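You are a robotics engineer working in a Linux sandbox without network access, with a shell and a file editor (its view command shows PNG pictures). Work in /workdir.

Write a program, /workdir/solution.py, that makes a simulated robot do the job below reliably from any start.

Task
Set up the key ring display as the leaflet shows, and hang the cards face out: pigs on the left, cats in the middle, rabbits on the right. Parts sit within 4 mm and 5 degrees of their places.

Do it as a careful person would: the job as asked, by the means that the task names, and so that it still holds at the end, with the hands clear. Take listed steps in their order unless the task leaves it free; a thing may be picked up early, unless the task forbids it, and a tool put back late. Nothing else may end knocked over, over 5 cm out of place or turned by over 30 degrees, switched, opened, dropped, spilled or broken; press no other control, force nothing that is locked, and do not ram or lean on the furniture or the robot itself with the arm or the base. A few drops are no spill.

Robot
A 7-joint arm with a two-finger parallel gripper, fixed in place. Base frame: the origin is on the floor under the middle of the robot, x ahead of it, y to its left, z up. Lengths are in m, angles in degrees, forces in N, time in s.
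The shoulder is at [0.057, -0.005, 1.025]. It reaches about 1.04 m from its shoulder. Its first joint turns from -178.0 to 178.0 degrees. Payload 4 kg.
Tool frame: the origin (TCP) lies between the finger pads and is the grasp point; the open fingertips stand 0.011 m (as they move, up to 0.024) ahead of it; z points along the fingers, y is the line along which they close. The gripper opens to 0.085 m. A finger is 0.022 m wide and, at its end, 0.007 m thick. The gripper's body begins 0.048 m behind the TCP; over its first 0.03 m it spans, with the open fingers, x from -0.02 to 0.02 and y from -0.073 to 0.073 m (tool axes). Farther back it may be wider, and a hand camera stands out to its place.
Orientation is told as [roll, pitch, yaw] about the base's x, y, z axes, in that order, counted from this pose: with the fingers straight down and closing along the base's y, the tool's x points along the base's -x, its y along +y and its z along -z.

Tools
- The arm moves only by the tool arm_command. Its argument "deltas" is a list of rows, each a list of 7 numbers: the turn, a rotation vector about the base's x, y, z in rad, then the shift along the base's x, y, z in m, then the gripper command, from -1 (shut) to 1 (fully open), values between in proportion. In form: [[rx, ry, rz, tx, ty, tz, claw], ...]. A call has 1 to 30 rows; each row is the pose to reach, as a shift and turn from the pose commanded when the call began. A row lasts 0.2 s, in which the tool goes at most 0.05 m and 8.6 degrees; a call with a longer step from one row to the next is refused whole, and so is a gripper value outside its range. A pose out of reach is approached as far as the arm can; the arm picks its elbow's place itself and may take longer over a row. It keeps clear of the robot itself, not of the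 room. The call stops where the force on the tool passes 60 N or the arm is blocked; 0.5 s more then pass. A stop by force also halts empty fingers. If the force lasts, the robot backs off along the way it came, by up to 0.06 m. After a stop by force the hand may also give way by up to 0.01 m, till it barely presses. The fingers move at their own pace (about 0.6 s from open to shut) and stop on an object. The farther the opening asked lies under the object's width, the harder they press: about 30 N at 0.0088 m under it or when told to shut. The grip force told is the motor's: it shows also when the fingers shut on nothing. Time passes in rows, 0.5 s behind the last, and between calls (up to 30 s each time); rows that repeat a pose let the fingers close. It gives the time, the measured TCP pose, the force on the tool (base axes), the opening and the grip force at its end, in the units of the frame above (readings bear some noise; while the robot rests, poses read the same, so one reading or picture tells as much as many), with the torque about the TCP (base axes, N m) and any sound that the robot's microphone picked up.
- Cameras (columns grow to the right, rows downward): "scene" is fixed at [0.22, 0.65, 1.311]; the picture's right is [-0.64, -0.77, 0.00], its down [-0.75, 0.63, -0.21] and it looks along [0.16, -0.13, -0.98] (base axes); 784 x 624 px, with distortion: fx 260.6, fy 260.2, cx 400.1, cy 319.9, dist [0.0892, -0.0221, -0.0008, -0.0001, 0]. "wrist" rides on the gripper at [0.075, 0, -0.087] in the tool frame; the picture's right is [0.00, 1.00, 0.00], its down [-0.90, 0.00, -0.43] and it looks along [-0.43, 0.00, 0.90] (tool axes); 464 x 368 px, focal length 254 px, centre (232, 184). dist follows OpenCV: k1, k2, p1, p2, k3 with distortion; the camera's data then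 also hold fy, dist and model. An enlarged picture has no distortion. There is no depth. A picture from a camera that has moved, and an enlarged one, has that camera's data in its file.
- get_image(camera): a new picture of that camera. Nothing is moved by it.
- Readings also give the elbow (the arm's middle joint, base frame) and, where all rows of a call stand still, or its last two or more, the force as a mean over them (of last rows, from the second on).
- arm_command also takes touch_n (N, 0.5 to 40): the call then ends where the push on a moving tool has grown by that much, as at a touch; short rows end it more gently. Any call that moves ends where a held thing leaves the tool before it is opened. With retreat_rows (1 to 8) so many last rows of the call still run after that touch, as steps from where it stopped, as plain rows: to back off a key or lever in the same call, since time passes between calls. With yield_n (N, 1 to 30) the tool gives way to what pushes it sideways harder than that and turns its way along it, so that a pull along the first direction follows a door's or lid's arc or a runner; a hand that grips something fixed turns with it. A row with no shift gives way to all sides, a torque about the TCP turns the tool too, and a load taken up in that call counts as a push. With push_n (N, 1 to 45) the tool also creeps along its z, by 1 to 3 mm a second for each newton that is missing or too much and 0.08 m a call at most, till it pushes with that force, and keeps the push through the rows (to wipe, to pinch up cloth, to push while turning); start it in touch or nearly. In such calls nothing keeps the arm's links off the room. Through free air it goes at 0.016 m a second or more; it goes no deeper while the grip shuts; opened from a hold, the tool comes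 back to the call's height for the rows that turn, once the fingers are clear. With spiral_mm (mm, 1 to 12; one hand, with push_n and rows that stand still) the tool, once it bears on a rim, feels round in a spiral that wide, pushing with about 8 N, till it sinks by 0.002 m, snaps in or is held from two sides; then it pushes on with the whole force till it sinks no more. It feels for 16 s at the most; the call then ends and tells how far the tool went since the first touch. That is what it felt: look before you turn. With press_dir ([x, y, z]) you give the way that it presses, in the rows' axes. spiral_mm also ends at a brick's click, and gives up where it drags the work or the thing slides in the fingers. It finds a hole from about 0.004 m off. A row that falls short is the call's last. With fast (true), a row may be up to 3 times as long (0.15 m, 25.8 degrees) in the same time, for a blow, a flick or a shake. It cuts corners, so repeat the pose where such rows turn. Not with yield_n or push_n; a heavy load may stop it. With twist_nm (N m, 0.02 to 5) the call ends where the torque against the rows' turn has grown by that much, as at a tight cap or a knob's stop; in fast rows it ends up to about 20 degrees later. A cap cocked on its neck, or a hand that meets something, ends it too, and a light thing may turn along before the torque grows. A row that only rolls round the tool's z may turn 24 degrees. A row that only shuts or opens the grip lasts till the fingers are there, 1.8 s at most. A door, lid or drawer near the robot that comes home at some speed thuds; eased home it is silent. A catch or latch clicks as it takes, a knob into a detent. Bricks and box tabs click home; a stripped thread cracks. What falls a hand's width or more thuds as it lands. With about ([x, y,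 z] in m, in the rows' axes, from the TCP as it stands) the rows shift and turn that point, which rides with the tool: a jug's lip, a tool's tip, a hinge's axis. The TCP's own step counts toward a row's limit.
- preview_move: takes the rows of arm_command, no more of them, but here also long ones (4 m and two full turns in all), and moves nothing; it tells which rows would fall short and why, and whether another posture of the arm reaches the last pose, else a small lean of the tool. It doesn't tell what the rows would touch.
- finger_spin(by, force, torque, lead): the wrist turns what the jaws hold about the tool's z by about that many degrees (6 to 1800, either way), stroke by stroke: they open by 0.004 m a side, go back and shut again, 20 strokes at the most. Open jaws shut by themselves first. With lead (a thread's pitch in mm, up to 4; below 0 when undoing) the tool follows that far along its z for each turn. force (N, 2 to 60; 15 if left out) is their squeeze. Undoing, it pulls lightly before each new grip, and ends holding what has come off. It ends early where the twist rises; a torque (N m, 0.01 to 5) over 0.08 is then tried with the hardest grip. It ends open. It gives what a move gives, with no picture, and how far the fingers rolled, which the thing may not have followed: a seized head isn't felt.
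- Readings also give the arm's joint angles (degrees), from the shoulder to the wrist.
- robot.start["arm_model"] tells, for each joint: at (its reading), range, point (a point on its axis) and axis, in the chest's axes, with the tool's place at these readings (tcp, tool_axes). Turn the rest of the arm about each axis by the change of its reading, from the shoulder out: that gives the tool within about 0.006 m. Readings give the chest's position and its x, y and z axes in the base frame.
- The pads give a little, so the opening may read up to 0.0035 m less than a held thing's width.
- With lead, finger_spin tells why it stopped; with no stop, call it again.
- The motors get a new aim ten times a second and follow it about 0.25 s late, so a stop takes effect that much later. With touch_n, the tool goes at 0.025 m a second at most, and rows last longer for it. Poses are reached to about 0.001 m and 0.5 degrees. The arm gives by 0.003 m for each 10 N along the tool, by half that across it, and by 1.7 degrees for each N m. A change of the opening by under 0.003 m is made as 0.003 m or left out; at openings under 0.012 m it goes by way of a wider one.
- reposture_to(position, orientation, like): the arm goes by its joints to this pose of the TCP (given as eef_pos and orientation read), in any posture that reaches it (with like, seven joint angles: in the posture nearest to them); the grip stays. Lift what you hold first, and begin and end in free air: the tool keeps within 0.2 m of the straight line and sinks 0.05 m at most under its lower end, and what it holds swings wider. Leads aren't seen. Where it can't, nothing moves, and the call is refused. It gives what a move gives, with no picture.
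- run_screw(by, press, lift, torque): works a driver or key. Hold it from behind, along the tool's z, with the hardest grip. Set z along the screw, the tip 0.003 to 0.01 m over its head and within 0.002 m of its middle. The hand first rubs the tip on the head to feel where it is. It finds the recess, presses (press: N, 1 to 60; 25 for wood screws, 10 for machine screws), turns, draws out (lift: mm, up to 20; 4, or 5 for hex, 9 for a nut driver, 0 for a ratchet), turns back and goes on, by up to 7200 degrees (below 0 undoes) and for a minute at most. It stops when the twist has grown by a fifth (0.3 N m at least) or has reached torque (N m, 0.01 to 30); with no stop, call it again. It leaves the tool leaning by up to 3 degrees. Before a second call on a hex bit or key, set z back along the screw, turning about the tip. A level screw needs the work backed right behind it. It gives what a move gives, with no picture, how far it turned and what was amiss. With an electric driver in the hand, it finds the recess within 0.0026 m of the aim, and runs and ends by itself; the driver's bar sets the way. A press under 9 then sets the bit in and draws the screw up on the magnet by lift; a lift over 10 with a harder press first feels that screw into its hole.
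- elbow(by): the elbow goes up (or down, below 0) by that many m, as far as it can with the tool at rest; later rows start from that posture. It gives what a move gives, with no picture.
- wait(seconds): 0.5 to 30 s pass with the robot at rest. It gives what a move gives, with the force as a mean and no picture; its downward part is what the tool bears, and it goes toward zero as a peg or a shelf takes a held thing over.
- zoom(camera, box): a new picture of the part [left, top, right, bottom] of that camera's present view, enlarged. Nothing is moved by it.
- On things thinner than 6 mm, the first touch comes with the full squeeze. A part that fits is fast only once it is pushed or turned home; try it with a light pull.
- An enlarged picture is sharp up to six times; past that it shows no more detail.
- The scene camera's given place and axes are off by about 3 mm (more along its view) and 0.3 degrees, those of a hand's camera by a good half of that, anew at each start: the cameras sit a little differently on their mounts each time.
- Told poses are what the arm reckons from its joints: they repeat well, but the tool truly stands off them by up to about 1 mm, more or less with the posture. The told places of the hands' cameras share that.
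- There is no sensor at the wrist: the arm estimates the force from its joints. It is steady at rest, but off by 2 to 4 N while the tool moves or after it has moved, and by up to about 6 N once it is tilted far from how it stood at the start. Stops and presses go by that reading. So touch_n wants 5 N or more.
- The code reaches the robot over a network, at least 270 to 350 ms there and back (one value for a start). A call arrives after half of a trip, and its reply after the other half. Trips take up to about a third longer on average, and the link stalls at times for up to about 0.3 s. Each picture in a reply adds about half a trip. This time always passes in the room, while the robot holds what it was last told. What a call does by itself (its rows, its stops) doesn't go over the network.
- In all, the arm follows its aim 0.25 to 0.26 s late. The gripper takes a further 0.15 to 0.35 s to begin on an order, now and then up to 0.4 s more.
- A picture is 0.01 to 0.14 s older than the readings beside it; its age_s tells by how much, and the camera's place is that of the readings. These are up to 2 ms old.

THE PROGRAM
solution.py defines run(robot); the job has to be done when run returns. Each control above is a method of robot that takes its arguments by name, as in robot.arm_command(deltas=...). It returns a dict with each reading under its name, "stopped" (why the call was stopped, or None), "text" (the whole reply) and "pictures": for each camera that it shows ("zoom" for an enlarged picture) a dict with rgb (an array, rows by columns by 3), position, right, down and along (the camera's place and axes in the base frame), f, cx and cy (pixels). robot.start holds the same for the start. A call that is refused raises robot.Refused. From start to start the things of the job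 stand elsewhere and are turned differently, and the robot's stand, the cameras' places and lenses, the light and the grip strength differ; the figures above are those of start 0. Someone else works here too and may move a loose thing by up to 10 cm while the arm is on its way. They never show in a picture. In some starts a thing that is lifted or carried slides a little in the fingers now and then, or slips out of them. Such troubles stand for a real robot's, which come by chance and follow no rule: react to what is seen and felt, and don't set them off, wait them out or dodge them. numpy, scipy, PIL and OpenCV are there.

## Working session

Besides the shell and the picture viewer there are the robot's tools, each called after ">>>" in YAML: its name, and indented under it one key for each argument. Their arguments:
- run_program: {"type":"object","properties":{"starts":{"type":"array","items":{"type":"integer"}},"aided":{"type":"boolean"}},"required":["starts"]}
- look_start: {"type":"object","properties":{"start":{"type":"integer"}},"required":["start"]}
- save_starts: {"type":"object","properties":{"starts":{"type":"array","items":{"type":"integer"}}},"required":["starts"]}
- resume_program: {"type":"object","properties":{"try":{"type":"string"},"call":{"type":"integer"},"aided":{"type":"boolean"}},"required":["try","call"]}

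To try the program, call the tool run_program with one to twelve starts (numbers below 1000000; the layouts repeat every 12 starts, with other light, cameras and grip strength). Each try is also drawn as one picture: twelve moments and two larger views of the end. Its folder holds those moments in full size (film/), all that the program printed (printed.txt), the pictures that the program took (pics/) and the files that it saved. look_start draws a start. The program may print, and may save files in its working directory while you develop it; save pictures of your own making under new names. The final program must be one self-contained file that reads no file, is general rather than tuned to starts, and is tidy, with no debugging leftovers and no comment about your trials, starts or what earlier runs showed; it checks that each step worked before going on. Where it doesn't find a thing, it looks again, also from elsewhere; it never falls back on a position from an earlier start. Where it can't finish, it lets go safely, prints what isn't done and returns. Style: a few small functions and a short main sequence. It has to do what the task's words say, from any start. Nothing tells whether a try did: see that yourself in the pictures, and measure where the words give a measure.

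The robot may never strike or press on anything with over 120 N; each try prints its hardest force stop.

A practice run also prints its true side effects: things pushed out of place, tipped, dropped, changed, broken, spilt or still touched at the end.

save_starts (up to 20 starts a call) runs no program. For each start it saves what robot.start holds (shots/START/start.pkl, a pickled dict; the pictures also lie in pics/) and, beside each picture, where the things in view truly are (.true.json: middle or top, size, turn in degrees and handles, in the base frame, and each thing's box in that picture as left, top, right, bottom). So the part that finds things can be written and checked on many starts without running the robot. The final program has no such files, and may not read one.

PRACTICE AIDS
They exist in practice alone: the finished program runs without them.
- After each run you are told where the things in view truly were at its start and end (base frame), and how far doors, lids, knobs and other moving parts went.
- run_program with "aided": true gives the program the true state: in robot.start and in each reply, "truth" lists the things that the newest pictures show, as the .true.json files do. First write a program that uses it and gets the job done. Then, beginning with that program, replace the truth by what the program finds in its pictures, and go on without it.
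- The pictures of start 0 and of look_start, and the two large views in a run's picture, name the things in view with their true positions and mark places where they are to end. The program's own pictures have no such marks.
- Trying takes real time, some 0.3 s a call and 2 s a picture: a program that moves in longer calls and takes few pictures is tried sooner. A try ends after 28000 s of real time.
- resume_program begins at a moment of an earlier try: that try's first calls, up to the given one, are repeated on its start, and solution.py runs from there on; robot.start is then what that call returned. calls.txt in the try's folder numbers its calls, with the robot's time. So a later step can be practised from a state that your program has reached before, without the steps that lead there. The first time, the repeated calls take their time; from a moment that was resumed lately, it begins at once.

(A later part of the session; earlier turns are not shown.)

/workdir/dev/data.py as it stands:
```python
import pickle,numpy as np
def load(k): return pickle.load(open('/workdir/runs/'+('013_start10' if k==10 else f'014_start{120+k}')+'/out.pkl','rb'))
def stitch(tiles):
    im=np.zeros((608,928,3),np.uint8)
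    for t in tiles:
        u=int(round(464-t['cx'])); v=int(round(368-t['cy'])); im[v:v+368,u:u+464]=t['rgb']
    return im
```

```bash
cd /workdir && cat src/i_plan.py
```

```text
# ---------------------------------------------------------------- places

@dataclass(eq=False)
class Place:
    """A pose for a part: the way out of it, how deep the part is in, the mouths (holder, point) it goes into, and how
    it sags once let go. As drawn, it is told in the axes of its base, and a holder is the place of an earlier part."""
    kind: Kind
    pose: np.ndarray
    out: np.ndarray = field(default_factory=Z.copy)
    depth: float = 0.0
    mouths: list = field(default_factory=list)
    base: Kind = PLINTH
    drawn: "Place" = None
    risk: float = 0.0
    sag: np.ndarray = field(default_factory=EYE.copy)

    @property
    def rest(self):
        return self.pose @ self.sag

    def points(self):
        return np.array([origin(holder.pose @ shift(point)) for holder, point in self.mouths])

    def way(self, *gaps):
        """Poses of the part when it is out of the mouth by these gaps."""
        return shift((self.depth + np.array(gaps))[:, None] * self.out) @ self.pose

    def turned_like(self, T):
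        """Of the poses that are the same as this one, the nearest to T."""
        poses = self.pose @ self.kind.same
        return poses[apart(poses, T)[1].argmin()]

    def has(self, thing, roughly=False):
        distance, angle = (8 * MM, 15) if roughly or self.kind in CARDS else (5 * MM, 9)
        off, askew = apart(self.rest @ self.kind.same, thing.pose)
        return thing.kind is self.kind and ((off < distance) & (askew < angle + 7.5 * (len(self.kind.same) > 1))).any()


def sagging(out=0.0, aside=0.0):
    """How a peg lies in its hole: the lower the more mm it is out, and so many degrees aside."""
    return at(y=-0.4, z=-13) @ turn(X, 6 + 1.5 * out) @ turn(Y, aside) @ at(z=13 + out)


def leaflet_steps():
    """The parts' places on the plinth in the leaflet's order; a mouth names the step that set its holder."""
    steps = [Place(PLINTH, EYE)]
    posts = [Place(POST, at(s * 110, 12.5, 102) @ turn(Z, 90 + 90 * s), Z, 24 * MM, [(steps[0], (s * 110, 12.5, 15))])
             for s in (-1, 1)]
    grooves = [(post, (s * 103, 12.5, 213)) for s, post in zip((-1, 1), posts)]
    panels = [Place(PANEL, at(0, 12.5, foot + 42), Z, (213 - foot) * MM, grooves) for foot in (15, 99)]
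    steps += [*posts, *panels, Place(HEADER, at(0, 12.5, 209), Z, 30 * MM, grooves)]
    steps += [Place(FINIAL, at(s * 114.5, 12.5, 225.8), Z, 8.2 * MM, [(post, (s * 114.5, 12.5, 213))])
              for s, post in zip((-1, 1), posts)]
    for panel, height in zip(panels, (85, 169)):
        holes = at(np.array(COLUMNS), 5, height) @ turn(X, 78)
        pegs = [Place(PEG, hole @ at(z=13), hole[:3, 2], 12 * MM, [(panel, origin(hole) / MM)], sag=sagging()) for hole in holes]
        tips = [peg.rest @ at(z=25) @ turn(X, -4.7) for peg in pegs]
        steps += pegs + [Place(kind, shift(origin(tip @ at(z=-21))) @ turn(X, 3) @ at(z=-26.3), tip[:3, 2], 22.8 * MM,
                               [(peg, origin(tip) / MM)], sag=at(z=-1)) for kind, peg, tip in zip(CARDS, pegs, tips)]
    return steps


def slots(kind):
    """The places for a kind of part in its holder."""
    holder, poses, depth = SLOTS[kind]
    top = origin(holder.shape.boxes[0])[2] * 2
    return [Place(kind, T, Z, depth * MM, [(Place(holder, EYE), (origin(T) * [1, 1, 0] + top * Z) / MM)], holder, risk=0.3)
            for T in poses]


SPOTS = products(at(x=np.arange(-400, 401, 25)), at(y=np.arange(-130, 131, 26)))
STEPS = leaflet_steps()
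STORES = [place for kind in SLOTS for place in slots(kind)]


def located(bench, drawn):
    """A drawn place as its base now stands, moved to where its mouths have been seen."""
    base = level(bench.one(drawn.base).pose)
    place = replace(drawn, pose=base @ drawn.pose, out=base[:3, :3] @ drawn.out, mouths=[], drawn=drawn)
    holders = [bench.placed.get(earlier) if earlier.mouths else bench.one(earlier.kind) for earlier, _ in drawn.mouths]
    if holders and None not in holders:
        points = np.array([point for _, point in drawn.mouths]) * MM
        place.mouths = [(holder, origin(inv(earlier.rest) @ shift(point)))
                        for holder, (earlier, _), point in zip(holders, drawn.mouths, points)]
        seen, points = place.points(), apply(base, points)
        twist = turn(Z, heading(seen[-1] - seen[0]) - heading(points[-1] - points[0]))
        place.pose = shift(seen.mean(0)) @ twist @ shift(-points.mean(0)) @ place.pose
    return place


def places_for(bench, kind, drawn):
    return [located(bench, place) for place in drawn if place.kind is kind and bench.all(place.base)]


def place_of(bench, thing):
    """Where a thing is, and how it comes out of there."""
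    for place in places_for(bench, thing.kind, STEPS[1:] + STORES):
        sunk = (origin(thing.pose) - origin(place.pose)) @ place.out
        if -0.01 < sunk < place.depth and any(Place(thing.kind, shift(sunk * place.out) @ place.pose @ T).has(thing, True)
                                              for T in thing.kind.alike):
            upright = thing.pose[:3, :3] @ np.round(place.out @ thing.pose[:3, :3])
            return replace(place, pose=thing.pose, out=upright if place.out[2] > 0.9 else place.out, depth=place.depth - sunk)
    lifts = np.arange(25) * 0.01
    clear = clearance(shift(lifts[:, None] * Z)[:, None] @ thing.boxes, bench.boxes(thing)) > -3 * MM
    return Place(thing.kind, thing.pose, depth=lifts[clear.argmax()])


def topples(kind, T):
    """Whether a thing that is let go on the board at this pose falls over: a card that leans back sinks onto its back."""
    return kind in CARDS and -0.9 < T[2, 1] < -0.2


def landing(kind, T, share=1.0):
    """Where a thing that is let go on the board comes to lie, or is after that share of its way there."""
    if not topples(kind, T):
        return T
    foot = T @ at(z=-38 * np.sign(T[2, 2]))
    return nudged(foot, share * step_between(foot, facing(np.cross(Z, T[:3, 0]), T[:3, 0], origin(foot)))) @ inv(foot) @ T


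def rests(bench, thing, shunned=NO_BOXES):
    """Free places where a thing can be put down for a while: in its holder, or on the board."""
    shunned = np.concatenate([shunned, [shift(origin(tool)) @ box(40, 40, (-100, 0)) for tool in bench.failures[-2:]] or NO_BOXES])
    kind, others = thing.kind, np.concatenate([bench.boxes(thing), shunned])
    places = [place for place in places_for(bench, kind, STORES * (kind not in CARDS))
              if clearance(place.pose @ kind.shape.boxes[None],
                           np.concatenate([bench.boxes(thing, place.mouths[0][0]), shunned]))[0] > 4 * MM]
    spots = bench.frame @ SPOTS
    for (lie, risk), yaw in itertools.product(RESTING[kind], range(0, 360, 90)):
        lie = shift(-Z * lowest(kind.shape, lie)) @ turn(Z, yaw) @ lie
        bodies = (spots @ landing(kind, lie))[:, None] @ kind.shape.boxes
        on_board = within(bench.frame @ box(870, 320, 2000), apply(bodies[:, 0], CORNERS)).all(1)
        room = clearance(bodies, others, 0.06) * on_board
        worth = room - 0.1 * np.abs(norm((origin(spots) - SHOULDER)[:, :2], axis=1) - 0.5) + (room > 0.012)
        places += [Place(kind, spots[k] @ lie, risk=risk) for k in [worth.argmax()] if room[k] > 0.012]
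    return places


# ---------------------------------------------------------------- grips

PLAY = 7 * MM
REGRIP = 1.0


@dataclass(eq=False)
class Grip:
    """A tool pose in a part's axes, the part's width between the fingers, and how poor a hold that is."""
    pose: np.ndarray
    width: float
    flaw: float


def grips(kind, width, closing, pinches, bite, flaw=0.0, lever=0.0, step=15, past=None):
    """Grips across a part from all round the closing axis, with the fingertips bite mm past each pinch point, or
    with their leading corner past mm behind the part's xz plane. A pinch far off the middle is poorer by lever."""
    across = facing(np.roll(closing, 1), np.roll(closing, 2)) @ HALF_TURNS[[0] if len(kind.same) > 1 else [0, 3]]
    found = []
    for pinch, way in itertools.product(pinches, products(turn(closing, np.arange(0.0, 360, step)), across)):
        T = at(*pinch) @ way @ shift(Z * (bite * MM - fingertip(width * MM)))
        if past is not None:
            T = at(y=np.sign(way[1, 2] + 1e-6) * (past - 11 * abs(way[1, 0]))) @ T
        found.append(T)
    room = clearance(np.array(found)[:, None] @ hand_boxes(width * MM)[4:], kind.shape.boxes)
    return [Grip(T, width * MM, flaw + lever * norm(origin(T @ shift(Z * 0.012)))) for T, free in zip(found, room) if free > 0]


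def along(axis, values, base=(0, 0, 0)):
    return [np.array(base) + axis * value for value in values]


def card_grips(kind):
    return (grips(kind, 46, X, along(Z, (-22, -8, 6, 20)), 0, 0.8, 5, past=1.4)
            + grips(kind, 46, X, along(Z, (-22, -8, 6, 20)), 0, 0.3, 5, past=4.5)
            + grips(kind, 46, X, along(Z, (-20, -5, 10, 22)), 0, 0.0, 5, past=8)
            + grips(kind, 76, Z, along(X, (-8, 8)), 0, 2.0, past=1.4) + grips(kind, 76, Z, along(X, (-8, 8)), 0, 1.5, past=5)
            + grips(kind, 2.3, Y, along(X, (-12, 0, 12), 28 * Z), 4, 1.0, step=30))


GRIPS = {
    POST: (grips(POST, 30, Y, along(Z, (-90, -45, 0, 25, 50, 75, 95)), 8, 0, 12)
           + grips(POST, 30, X, along(Z, (-90, 0, 50, 95)), 8, 1, 12)),
    PANEL: (grips(PANEL, 15, Y, along(X, range(-60, 61, 15), 28 * Z), 6, 0, 12, step=10)
            + grips(PANEL, 15, Y, itertools.product((-84, 84), [0], (-22, 22)), 6, 1.5, 12)
            + grips(PANEL, 84, Z, along(X, range(-60, 61, 30)), 0, 4, 12, past=5)),
    HEADER: (grips(HEADER, 15, Y, [(x, 0, z) for x in range(-75, 76, 25) for z in (-12, 12)], 6, 0, 12)
             + grips(HEADER, 52, Z, along(X, range(-90, 91, 30)), 0, 0.5, 12, past=6)
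             + grips(HEADER, 52, Z, along(X, range(-60, 61, 30)), 0, 1.5, 12, past=2.5)),
    FINIAL: (grips(FINIAL, 21.2, Y, [(0, 0, 0)], 6) + grips(FINIAL, 21.2, Y, [(0, 0, 3)], 6.5, 0.4)
             + grips(FINIAL, 35.2, Z, along(X, (-5, 0, 5), -3.4 * Z), 7, 4, step=360)),
    PEG: (grips(PEG, 8, Y, along(Z, [17]), 1) + grips(PEG, 8, Y, along(Z, (0, 13)), 4, 3)
          + grips(PEG, 50, Z, along(X, (-8, 0, 8)), 3.5, 6, step=360)),
    **{kind: card_grips(kind) for kind in CARDS}}
# How a part may be put down on the board, and how risky that is.
RESTING = {POST: [(turn(Y, -90), 0), (EYE, 0.3)], FINIAL: [(FINIAL.lies[1], 1.5)], PEG: [(FRONT, 1.5)],
           PANEL: [(EYE, 1)], HEADER: [(EYE, 0.3), (turn(Y, 90), 1), (turn(Y, -90), 1)],
           **{kind: list(zip(turn(X, np.array([104, -90, -18, -162])), (0.5, 0, 0.3, 0.5))) for kind in CARDS}}


@dataclass
class Handling:
    """How many mm under its width a thing is gripped and past its seat it is pressed, by how many mm the empty hand
    draws back and the thing is lifted out, and how far a look may correct its pose in the fingers (degrees about, and
    mm along: the way across the line of sight, the fingers' closing line, and the line of sight)."""
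    squeeze: float = 9
    press: float = 3
    back: float = 70
    lift: float = 40
    doubt: tuple = (0.3, 0.4, 0.3, 1, 0.4, 1)


HANDLING = {PLINTH: Handling(), POST: Handling(), PANEL: Handling(), HEADER: Handling(),
            FINIAL: Handling(6, 2.5, doubt=(0.1, 0.05, 0.1, 0.8, 0.3, 0.15)), PEG: Handling(doubt=(0.3, 0.4, 0.3, 0.8, 0.3, 0.15)),
            **{kind: Handling(5, 0.3, 45, 26, (3, 0.4, 3, 1, 0.4, 1)) for kind in CARDS}}


def hand_way(place, tools):
    """For tool poses at a place: those with the empty hand drawn back, and those with the part lifted out."""
    handling = HANDLING[place.kind]
    back = tools[:, None] @ at(z=-handling.back * np.array([0, 0.2, 0.5, 1]))
    return back, place.way(0.01, handling.lift * MM) @ inv(place.pose) @ tools[:, None]


@dataclass
class Options:
    """For each grip, its tool poses at a place; for each of those, the arm's postures and their costs (inf: not possible)."""
    tools: np.ndarray
    joints: np.ndarray
    costs: np.ndarray

    def best(self, near=None):
        """For each grip the least cost, and its tool pose and posture. Swinging from the postures near costs too."""
        costs = self.costs + (0 if near is None else swing(self.joints, np.reshape(near, (-1, 1, 1, 7))))
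        pick = np.arange(len(costs)), *np.unravel_index(costs.reshape(len(costs), -1).argmin(1), costs.shape[1:])
        return costs[pick], self.tools[pick[:2]], self.joints[pick]


def hand_costs(bench, thing, place, tools, widths, placing):
    """How near the hand comes to other things with these tool poses at a place, as a cost (inf: it doesn't fit)."""
    sunk = min(clearance(place.pose @ place.kind.shape.boxes[None], bench.ground())[0], 0)
    ground, others = np.concatenate([shift(Z * sunk) @ bench.ground(), bench.frame @ WALLS, STAND]), bench.boxes(thing)
    fall = landing(place.kind, place.pose, np.linspace([0], [1], 7)) if placing and topples(place.kind, place.pose) else NO_BOXES
    around, cost = np.concatenate([others, products(fall, place.kind.shape.boxes)]), np.zeros(len(tools))
    for width in np.unique(widths):
        these = np.flatnonzero(widths == width)
        back, lifted = hand_way(place, tools[these])
        for poses, opening, boxes, least in ((back[:, :1], width, ground, -1.2 * MM), (back, width + PLAY, around, 0.8 * MM),
                                             (lifted, width, others, 2 * MM), (back[:, :1], width + PLAY, ground, -1.2 * MM)):
            left = np.isfinite(cost[these])
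            bodies = poses[left][:, :, None] @ hand_boxes(opening)
            room = clearance(bodies.reshape(-1, poses.shape[1] * bodies.shape[2], 4, 4), boxes, 6 * MM)
            cost[these[left]] += np.where(room < least, np.inf, (6 * MM - room) * (80 if boxes is ground else 150))
    return cost


def options(bench, camera, thing, place, choices, placing):
    """The ways of using each grip at a place. At the end of the reach a board may be taken with a lean of the
    hand, which it follows as the fingers close."""
    leans = np.array([0.0, -8, 8] if place.kind in (PANEL, HEADER) and not placing else [0.0])
    tools = products(place.pose, place.kind.same)[None, :, None] @ np.array([grip.pose for grip in choices])[:, None, None]
    tools = (tools @ at(z=10) @ turn(X, leans) @ at(z=-10)).reshape(-1, 4, 4)
    widths, cost = np.repeat([[grip.width, grip.flaw / 2] for grip in choices], len(tools) // len(choices), 0).T
    cost += np.resize((10 if place.mouths else 2) * (leans != 0), len(cost))
    these = np.flatnonzero((norm(origin(tools @ shift(-HAND * Z)) - SHOULDER, axis=1) < 0.731) & (tools[:, 2, 2] < 0.1))
    cost[these] += hand_costs(bench, thing, place, tools[these], widths[these], placing)
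    these = these[np.isfinite(cost[these])]
    for failure in bench.failures * bool(len(these)):
        distance, angle = apart(tools[these], failure)
        cost[these] += 1.5 * (distance < 0.015) * (angle < 18)
    joints, strain = np.zeros((len(tools), 2 * len(SWIVELS), 7)), np.full((len(tools), 2 * len(SWIVELS)), np.inf)
    if len(these):
        ends = np.concatenate([way[:, [-1, 0]] for way in hand_way(place, tools[these])], 1)
        joints[these], strain[these] = efforts(ends, bench.obstacles(thing))
    if placing and place.mouths:
        screens = bench.boxes(thing, part="screens")
        for k in np.flatnonzero(np.isfinite(strain).any(1)):
            cost[k] += blindness(camera, place, tools[k], widths[k], screens)
    return Options(*(table.reshape(len(choices), -1, *table.shape[1:]) for table in (tools, joints, cost[:, None] + strain)))


def blindness(camera, place, tool, width, screens):
    """How poorly the camera will see the mouths of a place, and the end of the part that goes in."""
    mouths = place.points()
    lifted = place.way(0.015)[0] @ inv(place.pose) @ tool
    eye, ends = origin(lifted @ camera.lens), mouths + 0.015 * place.out
    slant = np.degrees(np.arccos(unit(eye - mouths) @ place.out))
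    outside = (np.abs(camera.pixels(lifted, mouths) - camera.size / 2) > camera.size / 2 - 15).any(1)
    covered = hidden(eye, ends, lifted @ hand_screens(width)) | hidden(eye, mouths + 2 * MM * place.out, screens)
    return (2 * outside + covered + 0.04 * np.maximum(np.abs(slant - 45) - 15, 0)).mean()


def stages(bench, camera, thing, goals, between):
    """The cost of going on from each place (the goals first); and for each grip that of going on with it, and the
    arm's posture at the next place."""
    def best_at(place):
        return options(bench, camera, thing, place, GRIPS[thing.kind], True).best()[::2]

    arriving, postures = map(np.array, zip(*[best_at(place) for place in goals + between]))
    leaving = np.array([best_at(Place(thing.kind, landing(thing.kind, place.pose)))[0] if topples(thing.kind, place.pose) else costs
                        for place, costs in zip(goals + between, arriving)])
    risks = np.array([place.risk for place in goals + between])
    further = risks + np.repeat([0, np.inf], [len(goals), len(between)])
    for _ in range(3):
        onward = (arriving + further[:, None]).min(0)
        further[len(goals):] = (risks + REGRIP + (leaving + onward).min(1))[len(goals):]
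    onward = arriving + further[:, None]
    return further, onward.min(0), postures[onward.argmin(0), np.arange(onward.shape[1])]
```

```bash
cd /workdir && cat src/c_motion.py; cat dev/lib.py | head -90
```

```text
# ---------------------------------------------------------------- moving the arm

FLIP = np.diag([-1.0, 1, -1])
BERTH = 25 * MM


def between(first, last, degrees=3):
    """Postures along the straight way in joint space."""
    return np.linspace(first, last, int(np.abs(last - first).max() / degrees) + 2)


def swings_wide(first, last):
    """Whether the tool strays too far from the straight line for one reposture."""
    way = origin(links(between(first, last))[2])
    aside = norm(way - np.linspace(way[0], way[-1], len(way)), axis=1).max()
    return aside > 0.12 or way[:, 2].min() < min(way[0, 2], way[-1, 2]) - 0.03


def off_line(points, ends):
    """The ways to these points from the nearest points on the line between two ends."""
    line = ends[1] - ends[0]
    return points - ends[0] - np.clip((points - ends[0]) @ line / (line @ line + 1e-9), 0, 1)[:, None] * line


def reined(joints, ends, rein):
    """Postures like these with the TCP within rein of the line between two ends."""
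    for _ in range(4):
        points = origin(links(joints[:, None] + np.eye(8, 7, -1))[2])
        off = off_line(points[:, 0], ends)
        excess = unit(off) * np.clip(norm(off, axis=1, keepdims=True) - rein, 0, 0.15)
        joints = joints - (excess[:, None] @ np.linalg.pinv(points[:, 1:] - points[:, :1], 0.02))[:, 0]
    return joints


class Arm:
    """The robot with its last readings, the opening asked of its fingers, and what it holds at which pose in the tool."""

    def __init__(self, robot):
        self.robot, self.asked, self.gripped, self.held, self.hold = robot, OPEN, 0, None, EYE
        self.note(robot.start)

    def take(self, thing):
        self.held, self.hold = thing, inv(self.tool) @ thing.pose

    def boxes(self):
        """The hand and what it holds, in the tool frame."""
        return np.concatenate([hand_boxes(self.width), self.hold @ self.held.kind.shape.boxes if self.held else NO_BOXES])

    def screens(self):
        """What of the hand and its load hides things from its camera, in the tool frame."""
        return np.concatenate([hand_screens(self.width), self.hold @ self.held.kind.shape.screens if self.held else NO_BOXES])

    def locate(self, tool):
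        self.tool = tool
        if self.held:
            self.held.pose = tool @ self.hold

    def note(self, reply):
        rotation = Rotation.from_euler("xyz", reply["orientation"], degrees=True).as_matrix()
        self.locate(pose(rotation @ FLIP, reply["eef_pos"]))
        self.joints, self.width, self.reply = np.array(reply["joint angles"]), reply["width"], reply
        if self.held and self.width < self.gripped - 3.5 * MM:
            self.held.lost, self.held = True, None
            raise Slipped("a thing slipped out of the fingers")
        return reply["stopped"]

    def rows(self, steps, openings=None, **options):
        openings = np.full(len(steps), self.asked) if openings is None else openings
        self.asked, claws = openings[-1], np.clip(2 * np.array(openings) / OPEN - 1, -1, 1)
        return self.note(self.robot.arm_command(deltas=np.column_stack([steps, claws]).tolist(), **options))

    def fingers(self, opening):
        self.rows(np.zeros((4, 6)), [opening] * 4)

    def follow(self, poses, **options):
        """Go through these poses, one a row. Gives the reason if the move was stopped."""
        last = self.tool
        for first in range(0, len(poses), 30):
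            part = poses[first:first + 30]
            stopped, last = self.rows(step_between(last, part), **options), part[-1]
            if stopped:
                return stopped

    def line(self, goal, pace=0.025, **options):
        return self.follow(straight(self.tool, goal, pace), **options)

    def go(self, goal, pace=0.025):
        """Go straight through free air, and make sure of having arrived."""
        for _ in range(2):
            if self.line(goal, pace):
                raise Trouble("the arm met something")
            distance, angle = apart(self.tool, goal)
            if distance < 1.5 * MM and angle < 1:
                return
        if distance > 3 * MM or angle > 2:
            raise Trouble("the arm fell short of a pose")

    def feel(self, goal, way, pace, force=6):
        """Come to the goal along a direction, unless something is in the way: a touch that is felt twice in the
        same spot. Gives whether the way was free."""
        left = np.inf
        for _ in range(5):
            before, left = left, (origin(goal) - origin(self.tool)) @ way
            if before - left < MM or before < np.inf and left < 3 * MM:
                break
            if not self.follow(straight(shift(-left * way) @ goal, goal, pace), touch_n=force):
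                return True
            pace = min(pace, 2 * MM)
        return False

    def bodies(self, joints):
        return np.concatenate([links(joints)[2][:, None] @ self.boxes(), arm_boxes(joints)], 1)

    def stops(self, goal, obstacles, rein):
        """Free postures round the way to a goal, those with the least detour first."""
        ends = np.array([self.joints, goal])
        stops = ends[0] + np.clip(rng.uniform(-0.3, 1.3, (300, 1)), 0, 1) * (goal - ends[0])
        stops += rng.normal(size=(300, 7)) * rng.uniform(3, 35, (300, 1)) * [0.5, 0.7, 0.5, 0.7, 0.7, 0.7, 0.7]
        stops = reined(stops, origin(links(ends)[2]), 0.6 * rein)
        stops = stops[(np.abs(stops) < JOINT_LIMITS).all(1) & (stops[:, 3] > 10)]
        stops = stops[clearance(self.bodies(stops), obstacles) > BERTH]
        detour = sum(norm(stops - end, axis=1) + 400 * apart(links(stops)[2], links(end)[2])[0] for end in ends)
        return stops[np.argsort(detour)]

    def route(self, goal, obstacles, rein):
        """Postures from here to the goal with free straight ways between them, or None. The ways keep a berth from
        each obstacle as wide as their ends do, keep the TCP within rein of the straight line, and shun the posture
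        with both shoulder and wrist stretched straight."""
        ends = np.array([self.joints, goal])
        bodies, bent = self.bodies(ends), min(np.hypot(ends[:, 1], ends[:, 5]).min(), 25) - 3
        grace, line = [BERTH - clearance(bodies, [obstacle], BERTH).min() for obstacle in obstacles], origin(links(ends)[2])

        def free(joints):
            return (np.hypot(joints[:, 1], joints[:, 5]).min() > bent
                    and norm(off_line(origin(links(joints[::2])[2]), line), axis=1).max() < rein
                    and clearance(self.bodies(joints), obstacles, BERTH, grace).min() > BERTH - 3 * MM)

        def joined(ways, stop):
            """The first of these ways, or one that ends near the stop, led on to the stop; None if none is free."""
            near = sorted(ways[1:], key=lambda way: norm(way[-1] - stop) + 15 * len(way))
            return next((way + [stop] for way in ways[:1] + near[:2] if free(between(way[-1], stop))), None)

        leaving, arriving = [[self.joints]], [[goal]]
        if clearance(bodies[1:], obstacles)[0] < 5 * MM:
            return None
        if joined(leaving, goal):
            return [goal]
        for _ in range(3):
            for stop in self.stops(goal, obstacles, rein)[::2]:
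                out, back = joined(leaving, stop), joined(arriving, stop)
                if out and back:
                    return out[1:] + back[-2::-1]
                leaving, arriving = leaving + [out] * bool(out), arriving + [back] * bool(back)

    def reposture(self, joints, splits=3):
        """Go by the joints, in halves where the way is too curved for one go."""
        if not (splits and swings_wide(self.joints, joints)):
            tool = links(joints)[2]
            with warnings.catch_warnings():
                warnings.simplefilter("ignore")
                angles = Rotation.from_matrix(tool[:3, :3] @ FLIP).as_euler("xyz", degrees=True)
            try:
                if self.note(self.robot.reposture_to(position=origin(tool).tolist(), orientation=angles.tolist(),
                                                     like=joints.tolist())):
                    raise Trouble("the arm met something on its way")
                return True
            except self.robot.Refused:
                splits = min(splits, 2)
        return splits and self.reposture((self.joints + joints) / 2, splits - 1) and self.reposture(joints, splits - 1)

    def clear_of(self, tool, obstacles):
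        """A pose with room all round, as near to this one as a straight way out leads."""
        ways = unit(np.array([Z, -tool[:3, 2], Z - tool[:3, 2], *(rng.normal(size=(30, 3)) + Z - tool[:3, 2])]))
        lengths = np.arange(13) * 0.01
        tools = (shift(ways[:, None] * lengths[:, None]) @ tool).reshape(-1, 1, 4, 4)
        room = clearance(tools @ self.boxes(), obstacles, 1.5 * BERTH).reshape(len(ways), -1)
        if room[0, 0] > BERTH:
            return tool
        worth = room - 0.1 * lengths - 0.004 * np.minimum(efforts(tools)[1].min(1), 99).reshape(room.shape)
        worth[np.minimum.accumulate(room, 1) < room[0, 0] - MM] = -np.inf
        return tool if worth.max() < worth[0, 0] + 3 * MM else tools[worth.argmax(), 0]

    def leave(self, obstacles):
        if (outside := self.clear_of(self.tool, obstacles)) is not self.tool:
            self.line(outside, 0.012)

    def reach(self, goal, obstacles, then=(), like=None):
        """Go round the obstacles to a pose, in a posture from which straight moves reach the poses in then, and
        like the one given. What the hand holds is carried near the straight line. Gives whether there is a way."""
        self.leave(obstacles)
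        reins = [(0.09, 2), (0.18, 2), (0.3, 3)] * bool(self.held) + [(2.0, 5)]
        for entry, (rein, count) in itertools.product((self.clear_of(goal, obstacles), goal), reins):
            (joints,), (cost,) = efforts(np.array([[entry, goal, *then]]), obstacles)
            cost += swing(joints, self.joints if like is None else like)
            for best in np.argsort(cost)[:min(count, np.isfinite(cost).sum())]:
                stops = self.route(reaching(entry, joints[best]), np.concatenate([obstacles, STAND]), rein)
                if stops and all(self.reposture(stop) for stop in stops):
                    if entry is not goal:
                        self.go(goal, 0.012)
                    return True
        return False

    def travel(self, goal, obstacles, then=(), like=None):
        if not self.reach(goal, obstacles, then, like):
            raise Trouble("the arm found no way")


import sys,glob,json,pickle,time
sys.path.insert(0,'/workdir/dev')
for f in sorted(glob.glob('/workdir/src/*.py')): exec(compile(open(f).read(),f,'exec'))
np.set_printoptions(linewidth=200,suppress=True,precision=2)
def fileview(f,white=np.float32([-0.02,-0.01,4.9]),corr=EYE):
    j=json.load(open(f[:-4]+'.json')); return picview(dict(j,rgb=cv2.imread(f)[...,::-1]),white,corr)
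def picview(j,white=np.float32([-0.02,-0.01,4.9]),corr=EYE):
    C=facing(j['along'],j['right'],j['position'])@corr
    v=View(j['rgb'],C,j['f'],np.array([j['cx'],j['cy']])-0.5,white); v.raw=j['rgb']; return v
def draw(v,items,k=1,screens=NO_BOXES):
    im=cv2.resize(np.ascontiguousarray(np.uint8(getattr(v,'raw',v.rgb))[...,::-1]),None,fx=k,fy=k,interpolation=cv2.INTER_CUBIC)
    for s,T in items:
        m=apply(T,s.edges[:,0]); e=s.edges[:,1]@T[:3,:3].T; e=unit(e)*np.minimum(norm(e,axis=1),0.008)[:,None]
        ok=showing(s,apply(inv(T),v.eye[None]))[0]&~hidden(v.eye,m,np.concatenate([screens,T@s.screens]))
        for a,b in zip((v.pixels(m-e/4)[ok]+0.5)*k-0.5,(v.pixels(m+e/4)[ok]+0.5)*k-0.5):
            if abs(a).max()<5000: cv2.line(im,tuple(np.int32(a*16)),tuple(np.int32(b*16)),(255,0,0) if 'blue' not in s.name else (0,0,255),1,cv2.LINE_AA,4)
    return im
def rect(v,T,xr,yr,n=460):
    """plane z=0 of T, mm ranges, with ticks"""
    s=max(xr[1]-xr[0],yr[1]-yr[0])/n
    x,y=np.meshgrid(xr[0]+s*np.arange(n),yr[1]-s*np.arange(n))
    p=v.pixels(apply(T,np.stack([x,y,0*x],-1).reshape(-1,3)*MM)).reshape(n,n,2)
    im=cv2.remap(np.ascontiguousarray(v.raw[...,::-1]),np.float32(p),None,cv2.INTER_CUBIC)
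    g=[t for t in (2,5,10,20,50) if t/s>=36][0]
    for t in np.arange(-400,400,g):
        u=int(round((t-xr[0])/s)); w=int(round((yr[1]-t)/s))
        if 0<=u<n: im[::3,u]=(255,0,0); cv2.putText(im,str(t),(u+1,10),0,0.35,(255,255,0),1)
        if 0<=w<n: im[w,::3]=(255,0,0); cv2.putText(im,str(t),(1,w-1),0,0.35,(255,255,0),1)
    return im
def mont(I,cols,out='/workdir/tmp/a.png'):
    h=max(i.shape[0] for i in I); w=max(i.shape[1] for i in I)
    I=[cv2.copyMakeBorder(i,0,h-i.shape[0]+2,0,w-i.shape[1]+2,0) for i in I]
    while len(I)%cols: I.append(np.zeros_like(I[0]))
    cv2.imwrite(out,np.vstack([np.hstack(I[i:i+cols]) for i in range(0,len(I),cols)]))
from data import load,stitch
def toolof(r): return pose(Rotation.from_euler("xyz", r["orientation"], degrees=True).as_matrix()@FLIP,r['eef_pos'])
def pads_(width,a=1.5,b=6.6,c=3.3):
    s=Shape('pads',1.5); w=width/2/MM; tip=fingertip(width)/MM-c
    for g in (-1,1):
        s.line([(11,g*(w+a),tip-32),(11,g*(w+a),tip-2)],X).line([(11,g*w,tip),(11,g*(w+b-0.5),tip)],X,weight=3).line([(11,g*(w+b),tip-2),(11,g*(w+b),tip-32)],X)
        s.face(np.array([11,g*(w+4),tip-16])*MM,Y*2*MM,Z*15*MM,'grey')
    return s
def calib(o,**k):
    tl=[t for ts,r in o['survey'] for t in ts[::2]]; white=np.float32(np.median(np.concatenate([tones(t['rgb'])[::4,::4].reshape(-1,3) for t in tl]),0)+WHITE_FROM_BENCH)
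    ts,r=o['fing'][0]; T=toolof(r); V=[picview(t,white) for t in ts]; s=pads_(r['width'],**k); sp=leeway(0.01,0.01,3,3)
    P=climb(s,np.array([T]*3),V,sp); P=P[0][P[1].argmax()]; P=refine(s,P,T,V,sp)
    return white,shift(-origin(inv(T)@P)@LENS[:3,:3])
LOGS=[]
LENS = facing([-0.43, 0, 0.903], Y, [0.075, 0, -0.087])
def FITLOG(kind,start,best,views,shares,ok,axes): LOGS.append((kind and kind.shape.name,shares,ok))
NAMED={q.shape.name:q for q in [LEAFLET,PLINTH,HEADER,*CARDS,FINIAL,PANEL,POST,PEG,*PACKING]}
def benchof(k):
    th,F=pickle.load(open(f'/workdir/tmp/bench{k}.pkl','rb')); B=Bench(F); B.things=[Thing(NAMED[n],P) for n,P in th]; return B
def LOG(*a): LOGS.append(a)
def stitched(tiles,white,corr):
    im=np.float32(tiles[0]['rgb']); W=np.zeros((608,928,3),np.float32); N=np.zeros((608,928,1),np.float32)
    ramp=np.minimum(np.minimum(np.arange(368)+1,368-np.arange(368)),120)[:,None,None]
    for t in tiles:
        u=int(round(464-t['cx'])); v=int(round(368-t['cy'])); W[v:v+368,u:u+464]+=t['rgb']*ramp; N[v:v+368,u:u+464]+=ramp
    return picview(dict(tiles[0],rgb=W/N),white,corr)
def survey_views(o):
    white,corr=calib(o); V=[]
    for tiles,r in o['survey']:
        v=stitched(tiles,white,corr); v.screen(toolof(r)@hand_boxes(0.085)[:7]); V.append(v)
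    return V
def plan_view(B,extra=[]):
    im=np.full((230,400,3),255,np.uint8)
    def px(p): q=apply(inv(B.frame),p)[:,:2]/MM; return np.int32(np.stack([q[:,0]*0.38+200,140-q[:,1]*0.38],1))
    col={'pink':(180,120,255),'yellow':(0,200,255),'blue':(255,120,0),'green':(0,160,0),'white':(0,0,0),'red wood':(40,70,160)}
    for b,c in [(B.frame@BOARD,(200,200,200))]+[(b,col.get(t.kind.colour,(120,170,190))) for t in B.things for b in t.boxes]+extra:
        cv2.polylines(im,[cv2.convexHull(px(apply(b,CORNERS)))],True,c,1)
    P=B.one(PLINTH).pose; cv2.line(im,*px(apply(P,np.array([[-.08,-.052,0],[.08,-.052,0]]))).tolist(),(0,0,255),2)
    return im
class FakeArm(Arm):
    def __init__(self): pass
def state(run,call):
    st=pickle.load(open(glob.glob(f'/workdir/runs/{run}*/state/{call}.pkl')[0],'rb')); arm=FakeArm()
    e=Lookout.__new__(Lookout); e.arm,e.surveys=arm,1; e.camera=HandCamera.__new__(HandCamera); vars(e.camera).update(st['cam'],arm=arm)
    e.bench=b=Bench(st['frame']); b.things=[Thing(NAMED[n],*P) for n,*P in st['things']]; b.placed={STEPS[s]:b.things[t] for s,t in st['placed'].items()}
    arm.asked,arm.hold,arm.held=st['asked'],st['hold'],None if st['held'] is None else b.things[st['held']]
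    arm.joints,arm.tool,arm.width=st['joints'],st['tool'],st['armwidth']; h=Handler(e); h.width=st['width']; return h
def fitdata(run,n):
    name,start,best,axes,vs=pickle.load(open(sorted(glob.glob(f'/workdir/runs/{run}*/fits/{n}.pkl'))[0],'rb')); V=[]
    for png,C,f,c,w,scr in vs:
        v=View(cv2.imdecode(png,1),C,f,c,w); v.raw=cv2.imdecode(png,1); v.screen(scr); v.scr=scr; V.append(v)
    return NAMED[name],start,best,axes,V
def bf(B,T): L=inv(B.frame)@T; return '%s x%s z%s'%((origin(L)/MM).round(1),L[:3,0],L[:3,2])
def same_cam(v,ref,xr,yr):
    """v resampled into ref's intrinsics (same camera pose assumed), cropped"""
    x,y=np.meshgrid(np.arange(*xr),np.arange(*yr)); p=(np.stack([x,y],-1)-ref.centre)/ref.f*v.f+v.centre
```

```bash
cd /workdir && cat src/f_vision.py | sed -n 1,302p | cut -c1-170 | awk 'NR>=20' | head -290; sed -n 90,140p dev/lib.py
```

```text
    return cv2.transform(logs, np.float32([[1, -1, 0], [0, -1, 1], [0.5, 0.5, 0]]))


class View:
    """A picture without distortion, its camera, what is known to stand in it, and maps of its edges and colours."""

    def __init__(self, rgb, camera, f, centre, white, hand=NO_BOXES):
        self.rgb, self.camera, self.f, self.centre = cv2.GaussianBlur(np.float32(rgb), (0, 0), 0.7), camera, f, centre
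        self.eye, self.size = origin(camera), np.array(rgb.shape[1::-1])
        red, blue, light = cv2.split(tones(rgb) - white)
        darker = cv2.morphologyEx(light, cv2.MORPH_BLACKHAT, np.ones((int(0.04 * f) * 2 + 1,) * 2))
        hue = np.degrees(np.arctan2(blue, red))
        self.features, self.maps = (hue, np.hypot(red, blue), light, darker, hue + 10 * np.clip(light, -0.35, 0.2)), {}
        self.depth = np.pad(np.full(self.size[::-1] - 8, np.inf, np.float32), 4)
        self.screen(hand, afresh=False)
        self.past_hand = self.depth.copy()

    def pixels(self, points):
        local = (points - self.eye) @ self.camera[:3, :3]
        return local[..., :2] / np.maximum(local[..., 2:], 0.02) * self.f + self.centre

    def rays(self, pixels):
        return np.append((pixels - self.centre) / self.f, np.ones((len(pixels), 1)), 1) @ self.camera[:3, :3].T

    def screen(self, boxes, afresh=True):
        """Take what lies behind these boxes as out of sight."""
        if afresh:
            self.depth = self.past_hand.copy()
        for body, corners in zip(boxes, self.pixels(apply(boxes, CORNERS))):
            (left, top), (right, bottom) = np.clip([corners.min(0), corners.max(0) + 1], 0, self.size).astype(int)
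            part = self.depth[top:bottom, left:right]
            rays = self.rays(np.mgrid[top:bottom, left:right][::-1].reshape(2, -1).T)
            np.minimum(part, entering(self.eye, rays, body[None]).reshape(part.shape) + 2 * MM, part)

    def spend(self, colour, boxes, left=-0.2):
        """Take this colour within the outlines of these boxes as accounted for, but for what is left."""
        spent = np.zeros(self.depth.shape, np.uint8)
        for corners in self.pixels(apply(boxes, CORNERS)):
            cv2.fillConvexPoly(spent, cv2.convexHull(np.int32(corners.round())), 1)
        np.minimum(self.map(colour), left, out=self.map(colour), where=cv2.dilate(spent, np.ones((5, 5))) > 0)
        self.maps = {key: found for key, found in self.maps.items() if key[0] != colour or not key[1]}

    def edge_map(self):
        """Edge strength from 0 to 1, as a complex number at twice the angle across the edge."""
        light = cv2.blur(self.rgb.mean(2), (7, 7))[..., None] + 40
        gx, gy = (cv2.Sobel(self.rgb, -1, *order, scale=0.125) / light for order in ((1, 0), (0, 1)))
        doubled = ((gx + 1j * gy) ** 2).sum(2)
        return doubled / (np.abs(doubled) + 0.05 ** 2)

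    def colour_map(self, colour):
        """From 1, where the colour is, down to -0.6."""
        inside = [np.minimum(feature - low, high - feature) / soft
                  for feature, (low, high), soft in zip(self.features, COLOURS[colour], SOFTNESS)]
        return np.clip(np.min(inside, 0), -0.6, 1)

    def map(self, name, blur=0):
        if (name, blur) not in self.maps and blur:
            sharp = self.map(name)
            planes = sharp.view(np.float32).reshape(*sharp.shape, -1)
            self.maps[name, blur] = cv2.GaussianBlur(planes, (0, 0), blur).view(sharp.dtype).reshape(sharp.shape)
        elif (name, blur) not in self.maps:
            self.maps[name, blur] = self.edge_map() if name == "edges" else self.colour_map(name)
        return self.maps[name, blur]

    def project(self, poses, points):
        """For the same points at many poses: pixels as complex numbers, their indices, and which are in sight."""
        cameras = np.float32((inv(self.camera) @ poses)[:, :3].transpose(1, 0, 2).reshape(-1, 4))
        x, y, z = (cameras @ np.float32(np.append(points, np.ones((len(points), 1)), 1).T)).reshape(3, len(poses), -1)
        scale = np.float32(self.f) / np.maximum(z, 0.02)
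        u, v = x * scale + np.float32(self.centre[0]), y * scale + np.float32(self.centre[1])
        column, row = (np.clip(w + 0.5, 0, int(size) - 1).astype(np.intp) for w, size in zip((u, v), self.size))
        index = row * self.size[0] + column
        return u + 1j * v, index, (z > 0) & (z < self.depth.take(index))

    def sees(self, shape, T, points):
        """Which of these points of a shape at T are in sight."""
        return self.project(T[None], points)[2][0] & ~hidden(self.eye, apply(T, points), T @ shape.screens)


def showing(shape, eyes):
    """Which edges face each of these eyes, which are given in the shape's own axes."""
    left, right = (eyes @ shape.edges[:, k].T > (shape.edges[:, 0] * shape.edges[:, k]).sum(1) for k in (2, 3))
    return np.where(shape.rounded, left != right, left | right)


def telling(shape, poses):
    """Which spots show their colour at each pose: plain wood looks like the bench, except where it faces up."""
    return (poses[:, 2, :3] @ unit(shape.spots[:, 1]).T > 0.6) | ~np.isin(shape.colours, PLAIN_WOODS)


def match(shape, poses, views, vague):
    """How well colours and edges of the shape agree with the views at each pose, for poses vague by so many m."""
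    score = np.zeros(len(poses))
    area, radius = norm(shape.spots[:, 1], axis=1).sum(), norm(shape.edges[:, 0], axis=1).max()
    outline = norm(shape.edges[:, 1], axis=1) @ np.where(shape.rounded, 0.12, 1)
    for view in views:
        local = apply(inv(view.camera), origin(poses))
        bounds = np.stack([-view.centre, view.size - view.centre]) / view.f * local[:, None, 2:]
        near = (np.abs(local[:, :2] - bounds.mean(1)) < np.ptp(bounds, axis=1) / 2 + 1.3 * radius).all(1)
        if not near.any():
            continue
        T = poses[near]
        eyes = ((view.eye - origin(T))[:, None] @ T[:, :3, :3])[:, 0]
        distance = norm(eyes, axis=1)
        blur = 2 ** int(np.clip(np.round(np.log2(vague * view.f / np.median(distance))), 0, 4))
        _, index, seen = view.project(T, shape.spots[:, 0])
        seen = (seen & telling(shape, T)) * np.maximum(eyes @ shape.spots[:, 1].T - np.prod(shape.spots, 1).sum(1), 0)
        for colour in sorted(set(shape.colours)):
            these = shape.colours == colour
            found = (view.map(colour.lstrip("-"), blur // 2).take(index[:, these]) * seen[:, these]).sum(1)
            score[near] += found / distance / area * (-3 if colour[0] == "-" else 3)
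        shown = showing(shape, eyes)
        rows = np.flatnonzero(shown.any(0))
        middles, index, seen = view.project(T, shape.edges[rows, 0])
        along = view.project(T, shape.edges[rows, 0] + shape.edges[rows, 1] / 10)[0] - middles
        found = -(view.map("edges", blur).take(index) * along.conj() ** 2).real / (np.abs(along) + 1e-6)
        score[near] += (found * (seen & shown[:, rows])).sum(1) * distance / view.f * 25 * blur ** 0.6 / outline
    return score


def climb(shape, starts, views, spread, axes=np.eye(3), rounds=8, crowd=56):
    """From each start, the best matching pose within about spread (a step), by the cross-entropy method."""
    best, root = np.zeros((len(starts), 1, 6)), np.tile(np.eye(6), (len(starts), 1, 1))
    middle = best
    for vague in np.geomspace(max(spread[3:].max() / 2, 0.7 * MM), 0.5 * MM, rounds):
        steps = np.concatenate([best, middle + rng.normal(size=(len(starts), crowd, 6)) @ root], 1)
        poses = nudged(starts[:, None], steps * spread, axes)
        score = match(shape, poses.reshape(-1, 4, 4), views, vague).reshape(len(starts), -1) - 0.004 * (steps ** 2).sum(2)
        elite = np.take_along_axis(steps, np.argsort(-score)[:, :crowd // 7, None], 1)
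        away, best, middle = elite - middle, elite[:, :1], elite.mean(1, keepdims=True)
        scatter = 0.75 * np.swapaxes(away, 1, 2) @ away / away.shape[1] + 0.2 * np.swapaxes(root, 1, 2) @ root
        root = np.swapaxes(np.linalg.cholesky(scatter), 1, 2)
    return nudged(starts, best[:, 0] * spread, axes), score.max(1)


def edge_misses(shape, T, view, reach):
    """For the edges in sight: middles, directions across them in the picture, how far off the picture's nearest
    edge within reach (m) is, in pixels and in reaches, how strong that edge is, and their lengths in pixels."""
    shown = showing(shape, apply(inv(T), view.eye[None]))[0] & view.sees(shape, T, shape.edges[:, 0])
    middles, extents = apply(T, shape.edges[shown, 0]), shape.edges[shown, 1] @ T[:3, :3].T
    pixels = view.pixels(middles)
    along = (view.pixels(middles + extents / 10) - pixels) * 10
    across, reach = unit(along[:, ::-1] * [1, -1]), max(reach * view.f / norm(view.eye - origin(T)), 1.2)
    if not shown.any():
        return middles, across, *np.zeros((4, 0))
    offsets = np.arange(-np.ceil(1.5 * reach) - 1, np.ceil(1.5 * reach) + 1.1, 0.5)
    grid = np.float32(pixels[:, None] + across[:, None] * offsets[:, None])
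    profile = sum(cv2.remap(view.rgb, grid + np.float32(k * unit(along)[:, None]), None, cv2.INTER_LINEAR,
                            borderMode=cv2.BORDER_REPLICATE) for k in (-1.5, 0, 1.5)) / 3
    slope = norm(profile[:, 2:] - profile[:, :-2], axis=2)
    strength = 1 - 1 / (1 + (slope / (profile[:, 1:-1].mean(2) + 40) / 0.03) ** 2)
    before, here, after = slope[:, :-2], slope[:, 1:-1], slope[:, 2:]
    peaks = (here >= before) * (here > after) * strength[:, 1:-1]
    pick = np.arange(len(peaks)), (peaks * here ** 0.5 * np.exp(-(offsets[2:-2] / reach) ** 2)).argmax(1)
    fine = 0.25 * (after - before)[pick] / np.maximum((2 * here - before - after)[pick], 1e-6)
    off = offsets[2:-2][pick[1]] + np.clip(fine, -0.5, 0.5)
    return middles, across, off, off / reach, peaks[pick], norm(along, axis=1)


def refine(shape, T, prior, views, spread, axes=np.eye(3)):
    """T moved onto the edges in the views, and held near prior as far as spread says. Each 10 mm of edge is
    trusted to half a pixel and 0.12 mm."""
    for reach in np.array([1.5, 1, 0.7, 0.5, 0.4, 0.4]) * MM:
        from_prior = (step_between(prior, T).reshape(2, 3) @ axes).ravel()
        rows, misses = [np.diag(1 / spread)], [-from_prior / spread]
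        for view in views:
            middles, across, off, share, strength, length = edge_misses(shape, T, view, reach)
            moved = apply(nudged(T, np.eye(6) * 1e-5, axes) @ inv(T), middles)
            slopes = ((view.pixels(moved) - view.pixels(middles)) * across).sum(2).T / 1e-5
            per_mm = view.f * MM / norm(middles - view.eye, axis=1)
            weight = np.sqrt(strength * length / per_mm / 10 / (1 + (share / 0.4) ** 2)) / np.hypot(0.5, 0.12 * per_mm)
            rows.append(slopes * weight[:, None])
            misses.append(off * weight)
        T = nudged(T, np.linalg.lstsq(np.concatenate(rows), np.concatenate(misses), rcond=None)[0], axes)
    return T


def agreement(kind, T, views):
    """The shares of the edges and of the colour in sight that the views bear out, and how much is in sight."""
    shape, edges, colours = kind.shape, np.array([0, 1e-6]), np.array([0, 1e-10])
    middles, areas = np.swapaxes(shape.spots[(shape.colours == kind.colour) & telling(shape, T[None])[0]], 0, 1)
    for view in views:
        _, _, _, share, strength, length = edge_misses(shape, T, view, 0.6 * MM)
        edges += length @ (strength * np.exp(-share ** 2)), length.sum()
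        seen = np.maximum((unit(apply(inv(T), view.eye[None]) - middles) * areas).sum(1), 0) * view.sees(shape, T, middles)
        colours += seen @ (view.map(kind.colour).take(view.project(T[None], middles)[1][0]) > 0), seen.sum()
    return np.array([edges[0] / edges[1], colours[0] / colours[1], colours[1] / (norm(areas, axis=1).sum() + 1e-8)])


def darkness(view, poses, outline, outward):
    """For each pose: how much darker the view is just within an outline (in mm) than just outside it."""
    inside, outside = (view.features[2].take(view.project(poses, (outline + s * outward) * MM)[1]) for s in (-0.7, 0.7))
    return np.minimum(outside - inside, 0.6).mean(1)


def leeway(tilt, yaw, across, up):
    """A spread: degrees about the level axes and the upright one, mm along them."""
    return np.concatenate([np.radians([tilt, tilt, yaw]), np.array([across, across, up]) * MM])


def slack(kind, mm):
    """The spread within which no corner of a thing on the bench moves by much more than so many mm."""
    angle = np.degrees(mm * MM / norm(kind.shape.edges[:, 0], axis=1).max())
    return leeway(angle, 1.5 * angle, mm, mm / 2)


def best_fit(kind, starts, views, spread, axes=np.eye(3), searching=True):
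    """The pose near one of the starts that matches the views best, and how far they bear it out."""
    starts = np.reshape(starts, (-1, 4, 4))
    found, score = climb(kind.shape, starts, views, spread, axes) if searching else (starts, np.zeros(len(starts)))
    found = np.array([refine(kind.shape, found[k], starts[k], views, spread, axes) for k in np.argsort(-score)[:4]])
    best = found[match(kind.shape, found, views, 0.5 * MM).argmax()]
    shares = agreement(kind, best, views)
    FITLOG(kind, starts[0], best, views, shares, (shares > kind.least).all(), axes)
    return best, shares


def slid(kind, T, views):
    """T, or a pose along the length of a long thing that matches clearly better: its long edges fit there as well."""
    sizes = norm(kind.shape.boxes[0, :3, :3], axis=0)
    if sizes.max() < 0.1:
        return T
    slides = np.arange(-50, 51) * 2 * MM
    poses = T @ shift(slides[:, None] * np.eye(3)[sizes.argmax()])
    scores = match(kind.shape, poses, views, MM)
    return T if scores.max() < 1.03 * scores[np.abs(slides) < 5 * MM].max() else poses[scores.argmax()]


def fit(kind, starts, views, spread):
    """The best fit, or None if the views don't show such a thing there."""
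    best, shares = best_fit(kind, starts, views, spread)
    if (better := slid(kind, best, views) if kind.lies else best) is not best:
        best, shares = best_fit(kind, better, views, spread)
    return best if (shares > kind.least).all() else None


def track(thing, kind, views, spreads, axes=np.eye(3), enough=0.78):
    """Set a thing's pose by these views: on the nearest edges, or within the first spread, unless a wider one
    matches clearly better. Gives how far its farthest corner has moved."""
    before, fits = thing.corners, []
    for count, spread in zip((1, 4, 5, 8), (spreads[0], *spreads)):
        starts = nudged(thing.pose, rng.normal(size=(count, 6)) * (spread - spreads[0]) * 0.7, axes)
        found, (edges, colour, _) = best_fit(kind, starts, views, spread, axes, count > 1)
        if edges > min(kind.least[0], 0.42) and colour > kind.least[1] - 0.38:
            fits.append((edges - 0.12 * (spread is not spreads[0]), found))
        if fits and max(fits, key=itemgetter(0))[0] > (enough if count > 1 else 0.8):
            break
    if not fits:
        raise Trouble(f"the {kind.shape.name} is not where it was thought to be")
    thing.pose = max(fits, key=itemgetter(0))[1]
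    return norm(thing.corners - before, axis=1).max()


def settled(kind, T):
    """T, set exactly upright or flat where that moves no part of a thing of this kind by much."""
    axes = T[:3, 2:3].T if len(kind.same) > 1 else T[:3, :3].T
    up = max(np.concatenate([axes, -axes]), key=lambda axis: axis[2])
    flat = nudged(T, np.append(np.cross(up, Z), np.zeros(3)))
    moved = norm(Thing(kind, flat).corners - Thing(kind, T).corners, axis=1).max()
    return T if kind in CARDS or moved > 3.5 * MM else flat


def in_sight(thing, views):
    """The thing's kind without what is hidden of it, so that no fit gains by drawing it out of its place."""
    shape = copy.copy(thing.kind.shape)
    edges, spots = (np.any([view.sees(shape, thing.pose, rows[:, 0]) for view in views], 0)
                    for rows in (shape.edges, shape.spots))
    lengths = norm(shape.edges[:, 1], axis=1)
    if lengths @ edges < min(0.2, 0.12 * lengths.sum()):
        raise Hidden(f"the {shape.name} is hidden")
    shape.edges, shape.rounded = shape.edges[edges], shape.rounded[edges]
    if spots.any():
        shape.spots, shape.colours = shape.spots[spots], shape.colours[spots]
    return replace(thing.kind, shape=shape)


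def refit(thing, views, mm):
    """Track a thing that stands or lies within about so many mm of where it was."""
    wide, thing.pose = slack(thing.kind, mm), settled(thing.kind, thing.pose)
    steady = thing.kind not in CARDS and np.abs(thing.pose[2, :3]).max() > 0.9999
    close = np.minimum(wide, leeway(0.3, 90, 99, 0.7) if steady else leeway(3, 90, 99, 99))
    return track(thing, in_sight(thing, views), views, [close, *(np.minimum(k * wide, leeway(6, 90, 99, 99)) for k in (2, 4))])

    x,y=np.meshgrid(np.arange(*xr),np.arange(*yr)); p=(np.stack([x,y],-1)-ref.centre)/ref.f*v.f+v.centre
    return cv2.remap(np.ascontiguousarray(v.raw[...,::-1]),np.float32(p),None,cv2.INTER_CUBIC)
def toolat(run,call):
    import re
    for l in open(glob.glob(f'/workdir/runs/{run}*/moves.txt')[0]):
        if l.split()[0]==str(call):
            a=[np.array(x.split(),float) for x in re.findall(r'\[([^\]]*)\]',l.split(' q ')[0])]
            return toolof(dict(eef_pos=a[-2]*MM,orientation=a[-1]))
def wides(run,h,first,last):
    """the wide views taken between these calls"""
    import os
    d=sorted(glob.glob(f'/workdir/runs/{run}*'))[0]; zs=[int(l.split()[0]) for l in open(d+'/calls.txt') if 'zoom' in l]
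    fs=sorted(glob.glob(d+'/pics/*zoom.json'),key=lambda f:int(os.path.basename(f).split('_')[0])); F=dict(zip(zs[-len(fs):],fs)); V=[]
    for c in F:
        if first<=c<=last and c-1 not in F and all(c+k in F for k in range(4)):
            P=[dict(json.load(open(F[c+k])),rgb=cv2.imread(F[c+k][:-5]+'.png')[...,::-1]) for k in range(4)]
            if len({p['f'] for p in P})==1:
                it=iter(P); h.camera.zoom=lambda *a: next(it); p=h.camera.wide_picture(); v=h.camera.view(p,h.arm.screens()); v.raw=np.uint8(p['rgb']); V.append(v)
    return V
```

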